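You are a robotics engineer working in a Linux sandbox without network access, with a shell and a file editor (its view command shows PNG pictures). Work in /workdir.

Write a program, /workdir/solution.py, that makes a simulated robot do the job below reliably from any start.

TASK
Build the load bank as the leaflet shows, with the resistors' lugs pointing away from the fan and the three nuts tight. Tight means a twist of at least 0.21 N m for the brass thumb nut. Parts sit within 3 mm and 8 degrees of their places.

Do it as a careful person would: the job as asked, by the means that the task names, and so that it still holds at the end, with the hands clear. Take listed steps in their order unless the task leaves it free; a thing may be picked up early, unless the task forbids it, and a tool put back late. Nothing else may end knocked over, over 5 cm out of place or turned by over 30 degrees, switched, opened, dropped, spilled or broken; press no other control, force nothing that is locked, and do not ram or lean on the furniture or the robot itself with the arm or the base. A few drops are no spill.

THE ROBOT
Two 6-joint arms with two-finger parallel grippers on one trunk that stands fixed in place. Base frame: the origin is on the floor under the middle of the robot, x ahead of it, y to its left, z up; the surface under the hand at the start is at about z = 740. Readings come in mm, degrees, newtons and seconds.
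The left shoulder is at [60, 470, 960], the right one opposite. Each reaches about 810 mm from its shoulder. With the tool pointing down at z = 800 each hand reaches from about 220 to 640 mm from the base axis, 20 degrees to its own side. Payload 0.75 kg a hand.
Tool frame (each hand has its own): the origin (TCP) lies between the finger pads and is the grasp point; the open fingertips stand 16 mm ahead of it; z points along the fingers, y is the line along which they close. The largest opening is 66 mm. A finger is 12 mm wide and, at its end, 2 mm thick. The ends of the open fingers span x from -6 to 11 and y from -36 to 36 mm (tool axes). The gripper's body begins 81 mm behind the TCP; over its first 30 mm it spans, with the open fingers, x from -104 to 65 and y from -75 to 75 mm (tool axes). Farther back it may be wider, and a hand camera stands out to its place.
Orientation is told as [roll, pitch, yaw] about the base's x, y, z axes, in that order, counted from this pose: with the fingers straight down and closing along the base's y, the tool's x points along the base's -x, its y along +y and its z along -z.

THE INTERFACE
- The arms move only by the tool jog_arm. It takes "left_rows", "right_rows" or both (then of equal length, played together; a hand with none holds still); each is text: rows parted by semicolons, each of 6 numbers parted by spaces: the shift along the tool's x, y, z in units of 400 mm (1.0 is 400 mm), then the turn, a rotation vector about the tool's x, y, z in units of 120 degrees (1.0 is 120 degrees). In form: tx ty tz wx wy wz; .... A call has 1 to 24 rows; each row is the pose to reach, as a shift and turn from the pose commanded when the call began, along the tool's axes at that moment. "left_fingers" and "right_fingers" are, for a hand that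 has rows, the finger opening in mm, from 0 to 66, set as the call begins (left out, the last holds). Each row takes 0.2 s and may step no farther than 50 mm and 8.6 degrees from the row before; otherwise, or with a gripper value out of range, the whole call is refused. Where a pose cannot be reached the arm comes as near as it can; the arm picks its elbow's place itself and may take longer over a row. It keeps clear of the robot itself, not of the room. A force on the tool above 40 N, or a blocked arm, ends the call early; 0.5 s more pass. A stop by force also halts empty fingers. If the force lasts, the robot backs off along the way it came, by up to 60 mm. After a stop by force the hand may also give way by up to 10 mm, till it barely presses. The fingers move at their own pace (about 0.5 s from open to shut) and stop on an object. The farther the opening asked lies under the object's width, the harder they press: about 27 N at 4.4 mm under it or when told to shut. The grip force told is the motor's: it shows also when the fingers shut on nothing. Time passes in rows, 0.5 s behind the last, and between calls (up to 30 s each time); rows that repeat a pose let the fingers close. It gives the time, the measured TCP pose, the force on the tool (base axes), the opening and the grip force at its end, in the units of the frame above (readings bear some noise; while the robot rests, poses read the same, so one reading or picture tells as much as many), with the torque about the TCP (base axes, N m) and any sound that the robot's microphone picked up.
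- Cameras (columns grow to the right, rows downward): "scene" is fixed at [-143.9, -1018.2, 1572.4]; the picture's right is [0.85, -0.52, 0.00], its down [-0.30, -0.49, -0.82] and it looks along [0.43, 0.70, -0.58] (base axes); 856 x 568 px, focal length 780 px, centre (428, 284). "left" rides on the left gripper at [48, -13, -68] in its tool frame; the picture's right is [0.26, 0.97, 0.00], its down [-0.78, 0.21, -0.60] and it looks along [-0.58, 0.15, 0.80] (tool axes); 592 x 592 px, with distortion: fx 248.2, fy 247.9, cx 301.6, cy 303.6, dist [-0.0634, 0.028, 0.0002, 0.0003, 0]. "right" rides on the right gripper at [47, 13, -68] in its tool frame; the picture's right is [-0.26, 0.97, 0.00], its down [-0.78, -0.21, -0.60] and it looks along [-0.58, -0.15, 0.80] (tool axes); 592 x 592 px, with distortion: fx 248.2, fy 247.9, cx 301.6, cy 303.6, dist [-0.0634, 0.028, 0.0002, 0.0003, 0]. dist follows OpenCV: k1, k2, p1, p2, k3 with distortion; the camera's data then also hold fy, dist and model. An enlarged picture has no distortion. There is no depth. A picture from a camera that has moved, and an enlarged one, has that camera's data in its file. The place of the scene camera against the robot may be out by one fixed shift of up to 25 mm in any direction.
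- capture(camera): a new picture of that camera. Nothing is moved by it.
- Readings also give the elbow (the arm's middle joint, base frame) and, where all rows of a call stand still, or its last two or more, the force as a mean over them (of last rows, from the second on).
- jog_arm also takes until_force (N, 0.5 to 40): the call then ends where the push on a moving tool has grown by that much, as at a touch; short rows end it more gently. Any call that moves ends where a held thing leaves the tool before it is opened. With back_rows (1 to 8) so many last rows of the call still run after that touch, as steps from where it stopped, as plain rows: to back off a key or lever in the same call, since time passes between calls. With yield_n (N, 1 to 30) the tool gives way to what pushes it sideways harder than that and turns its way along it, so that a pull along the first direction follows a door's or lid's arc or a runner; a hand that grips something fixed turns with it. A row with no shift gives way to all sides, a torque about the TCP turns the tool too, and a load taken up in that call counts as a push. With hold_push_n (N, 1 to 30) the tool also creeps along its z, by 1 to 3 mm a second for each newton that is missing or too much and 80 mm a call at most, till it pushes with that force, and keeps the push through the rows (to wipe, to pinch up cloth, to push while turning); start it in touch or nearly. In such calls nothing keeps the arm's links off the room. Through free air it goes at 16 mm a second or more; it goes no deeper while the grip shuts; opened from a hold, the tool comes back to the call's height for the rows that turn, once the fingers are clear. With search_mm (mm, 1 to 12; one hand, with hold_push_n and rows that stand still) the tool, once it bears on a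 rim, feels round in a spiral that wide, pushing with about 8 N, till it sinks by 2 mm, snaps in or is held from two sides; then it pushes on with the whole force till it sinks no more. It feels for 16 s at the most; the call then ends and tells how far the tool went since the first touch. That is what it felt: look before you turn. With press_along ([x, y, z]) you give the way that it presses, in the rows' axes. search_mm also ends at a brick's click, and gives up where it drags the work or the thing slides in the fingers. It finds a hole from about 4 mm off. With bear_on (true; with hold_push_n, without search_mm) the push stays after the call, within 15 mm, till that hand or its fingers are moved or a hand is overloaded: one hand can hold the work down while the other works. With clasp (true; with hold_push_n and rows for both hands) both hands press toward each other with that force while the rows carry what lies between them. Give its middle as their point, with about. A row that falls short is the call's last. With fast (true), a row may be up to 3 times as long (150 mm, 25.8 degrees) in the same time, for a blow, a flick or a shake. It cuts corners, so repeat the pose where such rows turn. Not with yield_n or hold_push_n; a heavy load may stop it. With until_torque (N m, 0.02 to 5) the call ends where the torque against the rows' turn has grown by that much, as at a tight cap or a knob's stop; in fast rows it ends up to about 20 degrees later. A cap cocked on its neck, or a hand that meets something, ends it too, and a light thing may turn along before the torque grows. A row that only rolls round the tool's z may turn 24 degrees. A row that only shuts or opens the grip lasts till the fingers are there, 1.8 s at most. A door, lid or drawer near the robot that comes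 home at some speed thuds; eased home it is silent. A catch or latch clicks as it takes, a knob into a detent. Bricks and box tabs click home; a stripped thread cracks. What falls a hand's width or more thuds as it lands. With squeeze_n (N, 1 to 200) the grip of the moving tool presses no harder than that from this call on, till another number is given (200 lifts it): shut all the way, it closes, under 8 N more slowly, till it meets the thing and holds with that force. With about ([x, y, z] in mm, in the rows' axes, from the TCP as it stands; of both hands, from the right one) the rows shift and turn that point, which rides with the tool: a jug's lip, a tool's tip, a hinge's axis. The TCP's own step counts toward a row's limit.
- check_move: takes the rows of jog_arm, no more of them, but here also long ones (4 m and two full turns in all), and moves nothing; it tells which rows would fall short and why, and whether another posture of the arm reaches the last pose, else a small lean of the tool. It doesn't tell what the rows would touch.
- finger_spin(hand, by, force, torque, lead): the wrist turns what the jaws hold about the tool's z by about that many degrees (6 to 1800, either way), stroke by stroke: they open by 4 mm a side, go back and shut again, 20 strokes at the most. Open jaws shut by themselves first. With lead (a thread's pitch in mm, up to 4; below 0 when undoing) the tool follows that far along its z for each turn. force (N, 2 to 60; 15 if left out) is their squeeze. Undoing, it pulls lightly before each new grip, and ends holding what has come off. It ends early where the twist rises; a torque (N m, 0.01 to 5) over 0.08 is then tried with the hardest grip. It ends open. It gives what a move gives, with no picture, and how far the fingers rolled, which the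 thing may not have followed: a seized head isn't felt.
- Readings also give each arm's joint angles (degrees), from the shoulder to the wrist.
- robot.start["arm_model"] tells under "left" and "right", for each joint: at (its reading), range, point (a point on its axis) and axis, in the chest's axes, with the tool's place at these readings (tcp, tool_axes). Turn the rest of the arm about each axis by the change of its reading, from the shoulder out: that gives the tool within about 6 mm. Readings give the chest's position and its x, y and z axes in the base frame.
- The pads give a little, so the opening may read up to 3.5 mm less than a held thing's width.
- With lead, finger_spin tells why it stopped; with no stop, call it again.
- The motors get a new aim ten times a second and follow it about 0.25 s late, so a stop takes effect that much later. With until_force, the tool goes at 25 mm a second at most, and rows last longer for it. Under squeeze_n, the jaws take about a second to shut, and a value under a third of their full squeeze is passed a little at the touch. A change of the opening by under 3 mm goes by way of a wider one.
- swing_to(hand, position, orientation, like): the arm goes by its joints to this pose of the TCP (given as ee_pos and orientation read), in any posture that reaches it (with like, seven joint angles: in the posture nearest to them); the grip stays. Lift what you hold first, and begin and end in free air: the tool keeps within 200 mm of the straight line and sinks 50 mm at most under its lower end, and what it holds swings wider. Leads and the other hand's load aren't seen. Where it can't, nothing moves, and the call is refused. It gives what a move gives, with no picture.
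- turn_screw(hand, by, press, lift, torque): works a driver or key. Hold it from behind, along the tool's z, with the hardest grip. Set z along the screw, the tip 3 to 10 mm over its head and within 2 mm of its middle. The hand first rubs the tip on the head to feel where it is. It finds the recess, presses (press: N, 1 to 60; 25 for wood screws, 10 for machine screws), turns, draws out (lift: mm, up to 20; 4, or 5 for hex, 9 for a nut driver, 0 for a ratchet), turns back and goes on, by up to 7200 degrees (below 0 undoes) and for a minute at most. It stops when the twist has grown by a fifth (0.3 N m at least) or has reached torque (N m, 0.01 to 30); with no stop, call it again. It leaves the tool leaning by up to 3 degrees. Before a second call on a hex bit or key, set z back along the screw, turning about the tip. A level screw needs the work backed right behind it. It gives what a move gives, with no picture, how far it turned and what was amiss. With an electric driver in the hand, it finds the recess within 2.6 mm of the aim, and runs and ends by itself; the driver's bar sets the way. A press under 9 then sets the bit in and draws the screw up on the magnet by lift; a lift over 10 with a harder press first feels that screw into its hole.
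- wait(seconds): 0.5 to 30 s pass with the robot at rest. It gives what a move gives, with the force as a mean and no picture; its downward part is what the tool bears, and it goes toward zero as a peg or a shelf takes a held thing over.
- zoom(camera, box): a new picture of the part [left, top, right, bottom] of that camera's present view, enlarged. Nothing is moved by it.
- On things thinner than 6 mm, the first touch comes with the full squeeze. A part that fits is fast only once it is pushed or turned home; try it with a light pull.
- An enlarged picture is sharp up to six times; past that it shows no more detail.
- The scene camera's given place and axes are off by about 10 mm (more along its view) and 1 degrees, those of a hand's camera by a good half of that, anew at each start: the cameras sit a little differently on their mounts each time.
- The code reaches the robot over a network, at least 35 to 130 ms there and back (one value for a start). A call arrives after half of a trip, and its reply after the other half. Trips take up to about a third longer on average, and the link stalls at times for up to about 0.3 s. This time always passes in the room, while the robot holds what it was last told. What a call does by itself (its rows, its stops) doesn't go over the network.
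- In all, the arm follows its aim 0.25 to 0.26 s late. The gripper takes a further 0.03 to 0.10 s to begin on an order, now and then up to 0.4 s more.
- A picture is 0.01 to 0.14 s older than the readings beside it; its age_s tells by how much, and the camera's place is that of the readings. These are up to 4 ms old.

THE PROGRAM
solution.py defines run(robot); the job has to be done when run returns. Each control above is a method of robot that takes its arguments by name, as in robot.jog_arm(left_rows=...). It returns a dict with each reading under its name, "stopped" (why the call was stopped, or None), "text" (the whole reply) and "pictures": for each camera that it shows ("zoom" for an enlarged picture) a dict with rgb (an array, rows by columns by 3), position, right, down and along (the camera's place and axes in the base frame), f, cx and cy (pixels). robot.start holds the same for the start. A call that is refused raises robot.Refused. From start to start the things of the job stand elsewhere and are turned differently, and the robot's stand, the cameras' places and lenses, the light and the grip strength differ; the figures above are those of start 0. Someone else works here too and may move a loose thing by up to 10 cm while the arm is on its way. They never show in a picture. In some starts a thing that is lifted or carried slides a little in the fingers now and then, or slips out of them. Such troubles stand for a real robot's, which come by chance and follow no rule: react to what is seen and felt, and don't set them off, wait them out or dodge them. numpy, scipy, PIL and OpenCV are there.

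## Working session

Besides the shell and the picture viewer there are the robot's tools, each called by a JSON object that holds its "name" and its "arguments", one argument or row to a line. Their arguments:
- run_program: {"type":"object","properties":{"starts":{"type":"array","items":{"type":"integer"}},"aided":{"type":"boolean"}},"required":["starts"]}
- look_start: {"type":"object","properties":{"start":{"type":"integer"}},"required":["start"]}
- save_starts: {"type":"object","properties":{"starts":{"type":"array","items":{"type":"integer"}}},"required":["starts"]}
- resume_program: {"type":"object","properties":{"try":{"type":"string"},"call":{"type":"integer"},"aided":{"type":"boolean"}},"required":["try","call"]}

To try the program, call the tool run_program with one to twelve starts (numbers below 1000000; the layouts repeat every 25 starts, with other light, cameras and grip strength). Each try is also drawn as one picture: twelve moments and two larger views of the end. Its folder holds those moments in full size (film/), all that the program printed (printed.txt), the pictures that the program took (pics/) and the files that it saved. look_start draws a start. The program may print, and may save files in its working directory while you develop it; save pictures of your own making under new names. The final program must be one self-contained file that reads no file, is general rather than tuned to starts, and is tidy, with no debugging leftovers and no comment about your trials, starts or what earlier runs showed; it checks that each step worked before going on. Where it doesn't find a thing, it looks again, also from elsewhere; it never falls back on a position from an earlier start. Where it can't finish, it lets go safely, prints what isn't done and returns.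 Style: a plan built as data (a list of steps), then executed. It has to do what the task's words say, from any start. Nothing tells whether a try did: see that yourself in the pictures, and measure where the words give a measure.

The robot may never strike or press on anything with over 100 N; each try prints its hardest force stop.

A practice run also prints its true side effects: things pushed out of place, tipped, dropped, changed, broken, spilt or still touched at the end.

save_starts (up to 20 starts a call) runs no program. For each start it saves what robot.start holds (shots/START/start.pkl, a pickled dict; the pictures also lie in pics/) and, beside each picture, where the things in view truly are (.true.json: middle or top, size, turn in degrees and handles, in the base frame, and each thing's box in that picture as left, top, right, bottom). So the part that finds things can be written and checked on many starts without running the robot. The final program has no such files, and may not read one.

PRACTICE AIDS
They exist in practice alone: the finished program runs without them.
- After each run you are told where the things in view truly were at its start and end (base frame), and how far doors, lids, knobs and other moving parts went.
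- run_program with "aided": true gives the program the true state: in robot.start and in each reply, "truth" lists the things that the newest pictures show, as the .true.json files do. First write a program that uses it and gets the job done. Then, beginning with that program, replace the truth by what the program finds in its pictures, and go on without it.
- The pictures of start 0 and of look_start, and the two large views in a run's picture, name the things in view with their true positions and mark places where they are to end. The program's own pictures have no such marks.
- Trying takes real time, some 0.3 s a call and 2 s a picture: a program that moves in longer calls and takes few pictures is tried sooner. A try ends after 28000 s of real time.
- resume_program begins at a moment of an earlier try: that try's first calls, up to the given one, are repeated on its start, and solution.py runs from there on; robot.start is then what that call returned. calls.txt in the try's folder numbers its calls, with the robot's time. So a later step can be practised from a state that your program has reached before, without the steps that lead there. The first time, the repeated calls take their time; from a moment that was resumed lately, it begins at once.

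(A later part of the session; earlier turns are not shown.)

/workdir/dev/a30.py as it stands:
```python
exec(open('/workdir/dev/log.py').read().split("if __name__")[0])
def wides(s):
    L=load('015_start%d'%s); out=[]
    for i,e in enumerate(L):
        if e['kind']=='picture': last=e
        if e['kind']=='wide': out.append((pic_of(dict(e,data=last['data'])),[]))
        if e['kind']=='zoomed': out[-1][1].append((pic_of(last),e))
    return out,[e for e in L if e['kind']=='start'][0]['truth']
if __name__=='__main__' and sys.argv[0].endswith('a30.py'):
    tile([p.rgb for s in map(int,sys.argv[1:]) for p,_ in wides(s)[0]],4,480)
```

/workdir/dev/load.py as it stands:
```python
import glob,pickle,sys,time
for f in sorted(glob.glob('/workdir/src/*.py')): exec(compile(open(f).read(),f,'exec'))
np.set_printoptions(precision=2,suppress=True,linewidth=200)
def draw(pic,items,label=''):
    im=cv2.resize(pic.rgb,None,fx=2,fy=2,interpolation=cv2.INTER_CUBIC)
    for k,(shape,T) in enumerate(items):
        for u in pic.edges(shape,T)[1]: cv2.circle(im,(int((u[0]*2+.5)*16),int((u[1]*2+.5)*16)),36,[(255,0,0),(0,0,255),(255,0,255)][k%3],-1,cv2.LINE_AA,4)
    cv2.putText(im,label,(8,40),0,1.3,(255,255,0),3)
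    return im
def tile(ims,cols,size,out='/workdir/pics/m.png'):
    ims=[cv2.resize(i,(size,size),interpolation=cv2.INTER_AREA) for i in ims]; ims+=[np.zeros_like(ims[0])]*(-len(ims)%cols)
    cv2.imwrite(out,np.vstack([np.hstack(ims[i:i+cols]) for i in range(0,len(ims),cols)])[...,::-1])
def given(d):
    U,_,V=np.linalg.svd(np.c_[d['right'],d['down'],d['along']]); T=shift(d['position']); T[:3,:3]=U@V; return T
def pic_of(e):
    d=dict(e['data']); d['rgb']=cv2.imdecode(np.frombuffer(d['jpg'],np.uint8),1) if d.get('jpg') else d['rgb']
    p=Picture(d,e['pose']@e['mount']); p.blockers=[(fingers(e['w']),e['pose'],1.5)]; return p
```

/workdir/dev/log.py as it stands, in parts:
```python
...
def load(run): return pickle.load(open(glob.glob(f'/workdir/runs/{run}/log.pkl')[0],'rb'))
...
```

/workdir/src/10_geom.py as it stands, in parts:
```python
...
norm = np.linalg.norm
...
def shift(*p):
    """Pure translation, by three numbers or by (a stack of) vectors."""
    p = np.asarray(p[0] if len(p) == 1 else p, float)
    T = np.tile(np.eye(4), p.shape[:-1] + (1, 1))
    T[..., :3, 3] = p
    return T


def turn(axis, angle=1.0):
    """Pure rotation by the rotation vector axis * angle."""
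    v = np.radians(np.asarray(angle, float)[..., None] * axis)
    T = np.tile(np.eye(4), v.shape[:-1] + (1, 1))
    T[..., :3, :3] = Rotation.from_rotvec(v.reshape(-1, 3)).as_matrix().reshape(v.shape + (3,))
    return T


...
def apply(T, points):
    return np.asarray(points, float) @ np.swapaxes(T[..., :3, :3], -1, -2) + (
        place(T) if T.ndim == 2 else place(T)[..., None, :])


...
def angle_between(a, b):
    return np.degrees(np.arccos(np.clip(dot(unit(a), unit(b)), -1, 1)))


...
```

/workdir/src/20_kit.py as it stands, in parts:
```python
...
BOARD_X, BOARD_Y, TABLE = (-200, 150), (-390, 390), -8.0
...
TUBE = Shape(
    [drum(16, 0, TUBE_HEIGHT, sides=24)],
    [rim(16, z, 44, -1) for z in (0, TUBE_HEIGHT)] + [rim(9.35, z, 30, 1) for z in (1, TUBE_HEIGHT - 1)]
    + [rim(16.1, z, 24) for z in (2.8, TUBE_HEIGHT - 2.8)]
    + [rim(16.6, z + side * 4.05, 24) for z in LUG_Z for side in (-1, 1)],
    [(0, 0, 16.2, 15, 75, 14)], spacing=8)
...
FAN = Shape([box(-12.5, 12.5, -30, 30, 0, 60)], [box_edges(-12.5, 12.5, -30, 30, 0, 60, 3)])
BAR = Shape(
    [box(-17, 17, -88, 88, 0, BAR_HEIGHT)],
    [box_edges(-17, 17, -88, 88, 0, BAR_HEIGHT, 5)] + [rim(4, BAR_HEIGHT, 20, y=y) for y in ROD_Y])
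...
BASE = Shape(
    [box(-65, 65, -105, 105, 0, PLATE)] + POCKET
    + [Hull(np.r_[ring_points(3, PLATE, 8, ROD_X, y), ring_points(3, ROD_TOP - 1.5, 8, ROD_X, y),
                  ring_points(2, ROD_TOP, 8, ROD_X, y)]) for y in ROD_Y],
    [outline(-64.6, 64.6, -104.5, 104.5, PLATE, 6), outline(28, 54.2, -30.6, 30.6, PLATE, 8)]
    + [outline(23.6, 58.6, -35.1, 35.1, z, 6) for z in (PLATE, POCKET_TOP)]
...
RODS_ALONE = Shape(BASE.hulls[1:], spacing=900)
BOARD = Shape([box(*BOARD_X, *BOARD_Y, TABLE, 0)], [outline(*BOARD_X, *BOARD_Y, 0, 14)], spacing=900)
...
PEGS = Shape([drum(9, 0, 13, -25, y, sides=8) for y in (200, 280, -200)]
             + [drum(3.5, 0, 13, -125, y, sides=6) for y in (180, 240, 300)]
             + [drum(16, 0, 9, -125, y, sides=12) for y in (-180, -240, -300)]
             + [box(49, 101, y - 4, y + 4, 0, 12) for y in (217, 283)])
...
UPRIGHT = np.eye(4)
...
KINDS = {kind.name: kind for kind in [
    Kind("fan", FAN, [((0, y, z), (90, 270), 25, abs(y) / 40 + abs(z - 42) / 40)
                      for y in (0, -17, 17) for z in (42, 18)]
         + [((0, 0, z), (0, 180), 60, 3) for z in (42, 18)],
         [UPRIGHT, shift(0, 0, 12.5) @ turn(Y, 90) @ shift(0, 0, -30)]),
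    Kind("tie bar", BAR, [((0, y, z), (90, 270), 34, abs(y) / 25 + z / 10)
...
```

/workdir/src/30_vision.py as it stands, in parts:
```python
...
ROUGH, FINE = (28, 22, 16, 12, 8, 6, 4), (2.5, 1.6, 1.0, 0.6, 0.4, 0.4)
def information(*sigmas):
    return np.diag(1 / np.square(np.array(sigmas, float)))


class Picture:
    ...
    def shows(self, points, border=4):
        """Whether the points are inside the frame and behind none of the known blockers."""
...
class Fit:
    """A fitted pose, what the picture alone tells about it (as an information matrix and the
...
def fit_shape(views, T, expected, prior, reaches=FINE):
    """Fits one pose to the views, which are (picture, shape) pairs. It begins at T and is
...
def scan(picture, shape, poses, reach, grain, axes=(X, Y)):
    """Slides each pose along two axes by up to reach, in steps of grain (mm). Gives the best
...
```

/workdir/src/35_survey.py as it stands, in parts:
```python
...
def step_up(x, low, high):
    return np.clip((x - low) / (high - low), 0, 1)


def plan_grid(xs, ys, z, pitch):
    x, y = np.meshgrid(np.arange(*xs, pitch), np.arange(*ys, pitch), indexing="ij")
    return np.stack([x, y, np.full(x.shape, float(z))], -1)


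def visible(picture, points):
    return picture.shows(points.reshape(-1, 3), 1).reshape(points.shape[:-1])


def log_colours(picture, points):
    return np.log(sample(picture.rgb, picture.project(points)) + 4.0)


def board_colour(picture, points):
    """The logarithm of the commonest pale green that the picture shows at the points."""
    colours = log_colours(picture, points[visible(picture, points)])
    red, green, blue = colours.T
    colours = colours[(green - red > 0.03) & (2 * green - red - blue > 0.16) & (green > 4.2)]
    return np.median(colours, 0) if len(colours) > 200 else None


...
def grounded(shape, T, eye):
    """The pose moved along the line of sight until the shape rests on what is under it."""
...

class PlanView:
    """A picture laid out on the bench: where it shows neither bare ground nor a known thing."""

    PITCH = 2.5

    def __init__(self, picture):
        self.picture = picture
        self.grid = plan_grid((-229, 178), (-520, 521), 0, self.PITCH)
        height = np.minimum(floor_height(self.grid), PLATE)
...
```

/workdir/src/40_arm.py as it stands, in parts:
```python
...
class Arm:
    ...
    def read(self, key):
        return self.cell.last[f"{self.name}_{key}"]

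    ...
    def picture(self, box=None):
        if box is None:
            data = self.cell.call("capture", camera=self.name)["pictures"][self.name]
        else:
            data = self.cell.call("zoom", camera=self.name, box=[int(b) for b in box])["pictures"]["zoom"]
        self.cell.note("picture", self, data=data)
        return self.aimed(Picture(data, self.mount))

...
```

View /workdir/pics/m.png

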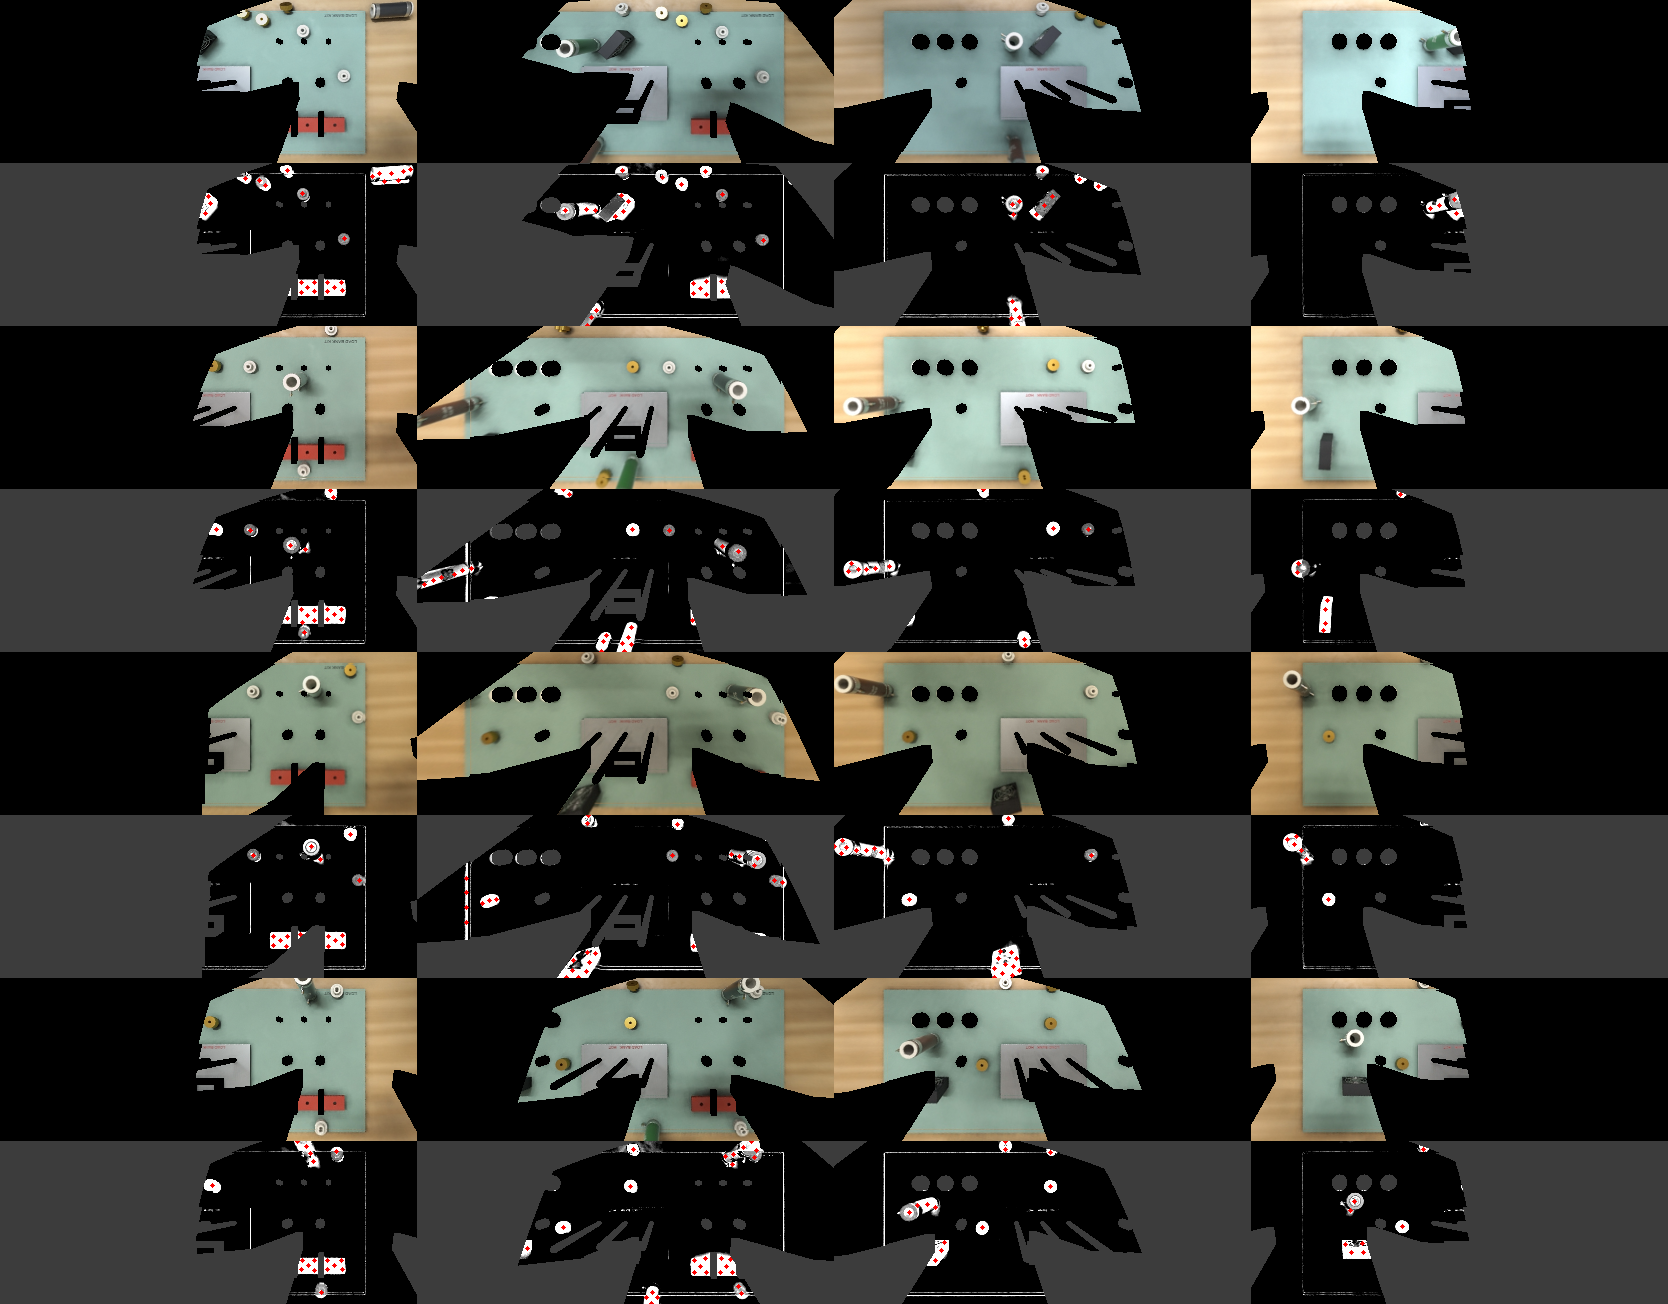

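```bash
cd /workdir; python3 - <<'E'
p='/workdir/src/35_survey.py'; s=open(p).read()
s=s[:s.index('class PlanView:')]+'''def spun(pose, yaws):
    return list(turn(Z, np.array(yaws, float)) @ pose)


def ways_to_lie(kind, spot):
    """The turns in which a part may lie at a spot: (shape to look for, turns, slack in tilt)."""
    if kind.name == "tie bar":
        return [(BAR, spun(UPRIGHT, range(0, 180, 6)), 1.5)]
    if kind.name == "fan":
        return [(FAN, spun(kind.rests[0], range(0, 180, 10)), 1.5), (FAN, spun(kind.rests[1], range(0, 90, 10)), 2)]
    if kind.name == "resistor":
        return [(TUBE, [UPRIGHT], 1.5), (TUBE, spun(kind.rests[1], range(0, 180, 10)), 4)]
    ways = [(kind.shape, [rest], 1.5) for rest in kind.rests[:2]]
    ways.append((kind.shape, spun(kind.rests[2], range(0, 360, 20)), 12))
    for hull in BOARD.hulls[0], BASE.hulls[0]:
        sides = hull.planes[np.abs(hull.planes[:, 2]) < 0.5]
        beyond = sides[:, :3] @ spot + sides[:, 3]
        if abs(beyond.max()) < 26:
            hinge = np.cross(Z, sides[np.argmax(beyond), :3])
            ways += [(kind.shape, [turn(Z, yaw) @ turn(hinge, tilt) @ rest for tilt in (16, 27, 39, 52)
                                   for yaw in (0, -25, 25)], 10) for rest in kind.rests[:2]]
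    return ways


class PlanView:
    """A picture laid out on the bench: where it shows neither bare ground nor a known thing."""

    PITCH, CORNER = 2.5, np.array([-229.0, -520.0])

    def __init__(self, picture):
        self.picture = picture
        self.grid = plan_grid((self.CORNER[0], 178), (self.CORNER[1], 521), 0, self.PITCH)
        self.seen = visible(picture, self.grid) & (angle_between(picture.eye - self.grid, Z) < 56)
        self.seen &= ~self.shadow(RODS_ALONE, UPRIGHT, 1)
        colours = log_colours(picture, self.grid)
        plate, board = (self.shadow(hull.corners) for hull in (BASE.hulls[0], BOARD.hulls[0]))
        pegs = self.shadow(PEGS, UPRIGHT, 1)
        self.odd = np.ones(plate.shape, np.float32)
        for ground, tolerance in ((~board, 0.15), (board & ~plate, 0.08), (plate, 0.12)):
            near = cv2.dilate(ground.astype(np.uint8), np.ones((5, 5))) > 0
            if (ground & self.seen).sum() < 150:
                self.seen &= ~near
                continue
            off = colours - np.median(colours[ground & self.seen], 0)
            light = off.mean(-1)
            odd = np.max([step_up(np.ptp(off, axis=-1), tolerance, 2 * tolerance),
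                          step_up(-light, 0.55, 0.8), step_up(light, 0.3, 0.5)], 0)
            self.odd[near] = np.minimum(self.odd, odd)[near]
            self.seen &= ~(pegs & near & (light < -0.2) & (off[..., 0] - off[..., 1] < 0.6))
        self.fresh = cv2.morphologyEx(self.odd * self.seen, cv2.MORPH_OPEN, np.ones((4, 4)))

    def shadow(self, shape, T=None, grow=0):
        """The cells that a shape in a pose hides, or the hull of some points."""
        mask, eye = np.zeros(self.grid.shape[:2], np.uint8), self.picture.eye
        for points in [shape] if T is None else [apply(T, hull.corners) for hull in shape.hulls]:
            ground = eye[:2] + (points - eye)[:, :2] * eye[2] / np.maximum(eye[2] - points[:, 2:], 5)
            cells = ((ground - self.CORNER) / self.PITCH).round().astype(np.int32)[:, ::-1]
            cv2.fillConvexPoly(mask, cv2.convexHull(cells), 1)
        return cv2.dilate(mask, np.ones((2 * grow + 1,) * 2)) > 0

    def cover(self, thing):
        self.seen &= ~self.shadow(thing.shape, thing.pose, 2)

    def next_spot(self):
        """The middle of the plainest patch that is not yet accounted for, or None."""
        patches = cv2.GaussianBlur(self.fresh * self.seen, (0, 0), 8 / self.PITCH)
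        index = np.unravel_index(np.argmax(patches), patches.shape)
        if patches[index] < 0.33:
            return None
        self.fresh[norm(self.grid - self.grid[index], axis=-1) < 20] = 0
        return self.grid[index]

    def lay(self, shape, T, spot):
        """Slides a turned shape about over a spot. Gives the mean evidence under it where that
        is best (from -1 for bare ground to 1), and its pose there."""
        eye, evidence = self.picture.eye, np.pad((2 * self.odd - 1) * self.seen, 100)
        target = (spot[:2] - self.CORNER) / self.PITCH
        T, score = shift(spot - apply(T, shape.middle)) @ T, -1
        for _ in range(1 + (shape.radius > 25)):
            T = grounded(shape, T, eye)
            cells = np.argwhere(self.shadow(apply(T, shape.corners)))
            if len(cells) < 20:
                return -1, T
            cells = cells[np.linspace(0, len(cells) - 1, min(len(cells), 170)).astype(int)]
            steps = np.clip(target - cells, -99, 99).round().astype(int)
            under = cells + steps[:, None] + 100
            scores = evidence[under[..., 0], under[..., 1]].mean(1)
            score, step = scores.max(), steps[np.argmax(scores)]
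            T = shift(*step * self.PITCH * (1 - apply(T, shape.middle)[2] / eye[2]), 0) @ T
        return score, grounded(shape, T, eye)

    def guesses(self, kind, spot):
        """For each way in which a kind of part fits the patch at a spot: shape, poses, slack."""
        found = []
        for shape, turns, slack in ways_to_lie(kind, spot):
            laid = sorted((self.lay(shape, T, spot) for T in turns), key=lambda option: -option[0])
            poses = [T for score, T in laid[:5 if shape.radius > 25 else 18] if score > 0.3]
            if poses:
                found.append((shape, poses, slack))
        return found


def fit_resting(picture, shape, guesses, slack, reach=10):
    """The best fit of a shape that rests on the ground near one of the guessed poses."""
    prior = information(8, 8, 1.5 + slack / 8, slack, slack, 12)
    best = Fit(guesses[0])
    for _, T in scan(picture, shape, guesses, reach, reach / 10)[:3]:
        T = grounded(shape, T, picture.eye)
        best = max(best, fit_shape([(picture, shape)], T, T, prior, (4,) + FINE), key=lambda fit: fit.quality)
    return best
'''
open(p,'w').write(s)
E
cat > dev/a33.py <<'E'
exec(open('/workdir/dev/a30.py').read().split("\nif __name__")[0])
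res=[]
for s in map(int,sys.argv[1:]):
    for k,(p,zs) in enumerate(wides(s)[0]):
        v=PlanView(p); spots=[]
        w=PlanView(p)
        while (x:=w.next_spot()) is not None: spots.append(x)
        for j,(z,e) in enumerate(zs):
            sh=KINDS[e['name'].split(' resistor')[0] if 'resistor' not in e['name'] else 'resistor'].shape
            m=v.shadow(sh,e['true'],1); vis=(m&v.seen).sum()/max(1,m.sum())
            mine=[x for x in spots if m[tuple(((x[:2]-v.CORNER)/2.5).round().astype(int))]]
            if not mine: res.append(dict(id=(s,k,j),name=e['name'],vis=vis,fits=None,true=e['true'])); continue
            t=time.time(); fits=[]
            for kind in KINDS.values():
                for shape,poses,slack in v.guesses(kind,mine[0]):
                    f=fit_resting(z,shape,poses,slack); fits.append((kind.name,slack,f.quality,f.count,f.pose))
            res.append(dict(id=(s,k,j),name=e['name'],vis=vis,fits=fits,true=e['true'],time=time.time()-t))
pickle.dump(res,open('/tmp/id_%s.pkl'%sys.argv[1],'wb'))
E
cat > dev/a34.py <<'E'
exec(open('/workdir/dev/load.py').read())
R=[r for f in sorted(glob.glob('/tmp/id_*.pkl')) for r in pickle.load(open(f,'rb'))]
print(len(R),'mean time',np.mean([r['time'] for r in R if r['fits']]))
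good=[]
for r in R:
    name='resistor' if 'resistor' in r['name'] else r['name']; sh=KINDS[name].shape
    if not r['fits']:
        if r['vis']>.5: print(r['id'],r['name'],'NO SEED/GUESS vis %.2f'%r['vis'])
        continue
    F=sorted(r['fits'],key=lambda f:-f[2]); b=F[0]
    d=norm(apply(b[4],KINDS[b[0]].shape.middle*(0,0,1))-apply(r['true'],sh.middle*(0,0,1))); tilt=angle_between(b[4][:3,2],r['true'][:3,2])
    ok=b[0]==name and d<10 and (tilt<15 or name=='resistor')
    other=max([f[2] for f in F if f[0]!=name],default=0)
    if ok: good.append((name,b[2],other,d))
    if not ok or b[2]<.55 or b[2]-other<.1: print(r['id'],r['name'],'vis %.2f'%r['vis'],'OK' if ok else 'BAD','d%.0f t%.0f/%.0f'%(d,tilt,angle_between(r['true'][:3,2],Z)),[(f[0][:3],f[1],round(float(f[2]),2),int(f[3])) for f in F[:3]])
for n in KINDS:
    g=np.array([x[1:] for x in good if x[0]==n]); print(n,len(g),'q',np.percentile(g[:,0],[0,10,50]),'other',np.percentile(g[:,1],[50,90,100]),'d',np.percentile(g[:,2],[50,100]))
E
export OMP_NUM_THREADS=1 OPENBLAS_NUM_THREADS=1; rm -f /tmp/id_*; (timeout 550 python3 dev/a33.py 0 2 4 6 7 & timeout 550 python3 dev/a33.py 8 9 10 11 12; wait); python3 dev/a34.py
```

```text
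248 mean time 0.7607821011152424
(0, 0, 2) black resistor vis 0.66 BAD d45 t85/0 [('nut', 12, 0.44, 22), ('bus', 12, 0.43, 15), ('nut', 1.5, 0.4, 36)]
(0, 1, 4) nut vis 1.00 OK d3 t0/0 [('nut', 10, 0.8, 101), ('bus', 10, 0.79, 85), ('nut', 1.5, 0.76, 96)]
(2, 0, 2) black resistor vis 1.00 BAD d68 t3/0 [('nut', 1.5, 0.48, 62), ('nut', 1.5, 0.47, 65), ('fan', 1.5, 0.38, 37)]
(2, 1, 1) bush vis 1.00 BAD d79 t1/0 [('res', 1.5, 0.8, 98), ('bus', 1.5, 0.7, 93), ('nut', 1.5, 0.44, 56)]
(2, 2, 0) bush vis 1.00 OK d1 t0/0 [('bus', 10, 0.95, 124), ('bus', 1.5, 0.95, 123), ('nut', 10, 0.86, 119)]
(4, 0, 1) green resistor vis 0.71 BAD d36 t179/0 [('bus', 1.5, 0.4, 42), ('nut', 12, 0.4, 61), ('bus', 12, 0.33, 46)]
(4, 2, 3) brown resistor vis 1.00 BAD d75 t179/0 [('nut', 1.5, 0.46, 65), ('nut', 1.5, 0.44, 57), ('bus', 12, 0.41, 60)]
(4, 2, 5) fan vis 1.00 BAD d43 t90/0 [('fan', 2, 0.34, 49), ('tie', 1.5, 0.31, 42), ('fan', 1.5, 0.28, 41)]
(4, 3, 2) brown resistor vis 0.98 BAD d53 t91/0 [('nut', 12, 0.62, 67), ('bus', 12, 0.58, 58), ('fan', 2, 0.43, 23)]
(6, 0, 0) bush vis 1.00 BAD d9 t176/0 [('nut', 1.5, 0.5, 70), ('nut', 10, 0.5, 66), ('nut', 12, 0.44, 57)]
(6, 0, 3) black resistor vis 1.00 BAD d38 t91/0 [('nut', 12, 0.32, 40), ('nut', 1.5, 0.28, 39), ('bus', 1.5, 0.28, 37)]
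(6, 1, 0) green resistor vis 1.00 BAD d25 t4/0 [('fan', 1.5, 0.51, 74), ('nut', 12, 0.48, 74), ('nut', 10, 0.46, 74)]
(6, 1, 1) bush vis 1.00 OK d1 t1/0 [('bus', 1.5, 0.84, 109), ('nut', 1.5, 0.8, 97), ('bus', 1.5, 0.7, 73)]
(6, 1, 2) black resistor vis 0.97 BAD d64 t87/0 [('nut', 12, 0.33, 43), ('nut', 1.5, 0.3, 38), ('bus', 12, 0.29, 31)]
(6, 1, 4) nut vis 1.00 BAD d7 t172/90 [('nut', 12, 0.63, 96), ('bus', 12, 0.41, 58), ('fan', 1.5, 0.4, 27)]
(7, 0, 1) brown resistor vis 0.73 BAD d35 t90/0 [('nut', 12, 0.51, 79), ('fan', 1.5, 0.47, 54), ('bus', 12, 0.42, 59)]
(7, 0, 3) black resistor vis 1.00 BAD d36 t89/0 [('nut', 12, 0.44, 62), ('bus', 1.5, 0.33, 35), ('bus', 12, 0.31, 38)]
(7, 1, 1) green resistor vis 0.91 BAD d65 t90/0 [('nut', 12, 0.55, 87), ('fan', 1.5, 0.45, 65), ('bus', 12, 0.44, 66)]
(7, 1, 3) brown resistor vis 1.00 BAD d51 t20/0 [('nut', 10, 0.44, 49), ('nut', 10, 0.42, 51), ('nut', 1.5, 0.39, 54)]
(7, 1, 4) bush vis 0.99 BAD d4 t94/0 [('nut', 12, 0.38, 50), ('nut', 1.5, 0.37, 52), ('nut', 1.5, 0.37, 46)]
(7, 1, 5) black resistor vis 1.00 BAD d72 t175/0 [('nut', 1.5, 0.38, 52), ('fan', 1.5, 0.36, 51), ('nut', 12, 0.35, 45)]
(7, 2, 5) black resistor vis 0.65 BAD d31 t3/0 [('fan', 1.5, 0.56, 58), ('nut', 12, 0.48, 75), ('bus', 12, 0.45, 65)]
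(7, 2, 6) fan vis 1.00 OK d2 t1/0 [('fan', 1.5, 0.61, 87), ('nut', 12, 0.51, 66), ('bus', 12, 0.43, 54)]
(8, 0, 3) black resistor vis 0.95 BAD d48 t163/0 [('nut', 10, 0.37, 46), ('fan', 1.5, 0.34, 28), ('nut', 10, 0.32, 41)]
(8, 1, 1) bush vis 1.00 OK d1 t0/0 [('bus', 10, 0.82, 110), ('bus', 1.5, 0.81, 108), ('nut', 10, 0.74, 103)]
(8, 3, 2) brown resistor vis 0.79 OK d9 t2/0 [('res', 1.5, 0.74, 104), ('fan', 1.5, 0.68, 40), ('nut', 12, 0.38, 32)]
(9, 0, 1) bush vis 1.00 OK d1 t1/0 [('bus', 10, 0.83, 110), ('bus', 1.5, 0.82, 109), ('nut', 10, 0.75, 103)]
(9, 1, 3) fan vis 0.90 BAD d59 t90/0 [('nut', 12, 0.43, 68), ('bus', 12, 0.35, 52), ('fan', 2, 0.33, 45)]
(9, 2, 5) fan vis 1.00 BAD d64 t53/0 [('nut', 10, 0.56, 86), ('fan', 1.5, 0.46, 56), ('fan', 2, 0.45, 54)]
(10, 0, 2) black resistor vis 1.00 BAD d49 t15/0 [('nut', 10, 0.39, 49), ('nut', 10, 0.37, 50), ('bus', 10, 0.35, 38)]
(10, 1, 0) green resistor vis 1.00 BAD d37 t96/0 [('nut', 12, 0.33, 42), ('bus', 12, 0.31, 38), ('nut', 1.5, 0.31, 39)]
(10, 3, 0) bush NO SEED/GUESS vis 0.79
(10, 3, 1) bush NO SEED/GUESS vis 0.81
(10, 3, 2) brown resistor vis 1.00 BAD d59 t3/0 [('nut', 1.5, 0.5, 64), ('nut', 1.5, 0.46, 64), ('nut', 12, 0.44, 69)]
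(10, 3, 3) bush NO SEED/GUESS vis 0.79
(11, 1, 7) nut vis 1.00 OK d2 t9/0 [('nut', 10, 0.73, 89), ('bus', 10, 0.72, 76), ('nut', 1.5, 0.66, 82)]
(11, 2, 4) brown resistor vis 1.00 BAD d64 t88/0 [('bus', 12, 0.36, 51), ('nut', 12, 0.32, 50), ('fan', 1.5, 0.32, 46)]
(12, 0, 1) green resistor vis 0.97 BAD d36 t178/0 [('bus', 1.5, 0.32, 33), ('nut', 12, 0.3, 39), ('nut', 1.5, 0.28, 35)]
(12, 0, 3) black resistor vis 1.00 BAD d65 t3/0 [('nut', 1.5, 0.49, 63), ('nut', 10, 0.46, 64), ('nut', 1.5, 0.45, 63)]
(12, 0, 7) nut vis 1.00 OK d2 t0/0 [('nut', 10, 0.78, 100), ('bus', 10, 0.76, 82), ('nut', 1.5, 0.76, 97)]
(12, 1, 5) black resistor vis 1.00 BAD d42 t91/0 [('bus', 12, 0.38, 52), ('bus', 10, 0.37, 40), ('nut', 1.5, 0.34, 47)]
(12, 1, 9) nut vis 1.00 BAD d21 t179/0 [('bus', 10, 0.78, 82), ('nut', 10, 0.75, 94), ('nut', 1.5, 0.63, 79)]
(12, 2, 1) green resistor vis 0.60 BAD d41 t1/0 [('fan', 1.5, 0.54, 49), ('nut', 12, 0.51, 78), ('bus', 12, 0.48, 69)]
(12, 2, 3) brown resistor vis 0.62 BAD d39 t91/0 [('nut', 12, 0.63, 96), ('fan', 1.5, 0.51, 36), ('nut', 10, 0.47, 60)]
(12, 2, 6) fan vis 1.00 BAD d28 t88/0 [('fan', 2, 0.34, 48), ('fan', 1.5, 0.31, 43), ('tie', 1.5, 0.3, 37)]
fan 12 q [0.61 0.79 0.9 ] other [0.58 0.66 0.69] d [1.37 2.54]
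tie bar 13 q [0.93 0.95 1.  ] other [0.39 0.41 0.44] d [0.55 2.07]
bush 109 q [0.82 0.86 0.95] other [0.45 0.75 0.86] d [0.75 2.65]
nut 51 q [0.69 0.73 0.83] other [0.41 0.67 0.79] d [1.26 3.65]
resistor 26 q [0.65 0.67 0.75] other [0.43 0.5  0.68] d [6.57 9.07]
```

```bash
cd /workdir; cat > dev/a35.py <<'E'
exec(open('/workdir/dev/a30.py').read().split("\nif __name__")[0])
R=[r for f in sorted(glob.glob('/tmp/id_*.pkl')) for r in pickle.load(open(f,'rb'))]
W={s:wides(s)[0] for s in {r['id'][0] for r in R}}
ims=[]
for (s,k,j) in [(4,2,5),(9,1,3),(9,2,5),(12,2,6),(7,2,6),(6,0,0),(7,1,4),(10,3,0),(6,1,4),(2,0,2)]:
    z,e=W[s][k][1][j]; ims.append(draw(z,[(KINDS['resistor' if 'res' in e['name'] else e['name']].shape,e['true'])],str((s,k,j))))
tile(ims,5,330)
F={}
for r in R:
    if not r['fits']: continue
    s,k,j=r['id']; p=W[s][k][0]; z=W[s][k][1][j][0]; name='resistor' if 'res' in r['name'] else r['name']
    f=max([f for f in r['fits'] if f[0]==name],key=lambda f:f[2],default=None)
    if f is None or f[2]<.6: continue
    g=plan_grid(BOARD_X,BOARD_Y,0,10); ref=board_colour(p,g); sh=KINDS[name].shape
    pts=apply(f[4],sh.middle+.8*(sh.points-sh.middle)); c=log_colours(z,pts[z.shows(pts)])-ref
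    F.setdefault(name,[]).append(np.r_[np.percentile(c[:,0]-c[:,2],[25,50,85]),np.median(c[:,0]-c[:,1]),np.median(c.mean(1))])
for n,v in F.items(): print(n,'\n',np.percentile(v,[0,5,50,95,100],axis=0).T)
E
python3 dev/a35.py
```

```text
bush 
 [[0.04 0.08 0.14 0.17 0.18]
 [0.06 0.1  0.15 0.18 0.19]
 [0.13 0.15 0.17 0.22 0.29]
 [0.13 0.15 0.18 0.2  0.21]
 [0.04 0.12 0.33 0.47 0.54]]
tie bar 
 [[ 1.05  1.06  1.1   1.14  1.15]
 [ 1.07  1.09  1.12  1.19  1.19]
 [ 1.1   1.12  1.16  1.23  1.23]
 [ 0.98  0.99  1.01  1.06  1.06]
 [-0.87 -0.85 -0.54 -0.4  -0.34]]
resistor 
 [[-0.01  0.    0.09  0.17  0.25]
 [ 0.01  0.04  0.14  0.29  0.35]
 [ 0.17  0.17  0.23  0.59  0.62]
 [-0.3  -0.24  0.16  0.21  0.27]
 [-0.97 -0.89 -0.47  0.09  0.3 ]]
nut 
 [[ 0.12  0.17  1.07  1.17  1.2 ]
 [ 0.17  0.2   1.09  1.22  1.3 ]
 [ 0.22  0.34  1.11  1.35  1.84]
 [ 0.13  0.15  0.37  0.42  0.47]
 [-1.04 -0.79 -0.32  0.41  0.49]]
fan 
 [[ 0.03  0.03  0.05  0.07  0.07]
 [ 0.05  0.05  0.06  0.08  0.09]
 [ 0.07  0.08  0.09  0.12  0.13]
 [ 0.11  0.11  0.14  0.16  0.16]
 [-1.18 -1.16 -0.86 -0.38 -0.32]]
```

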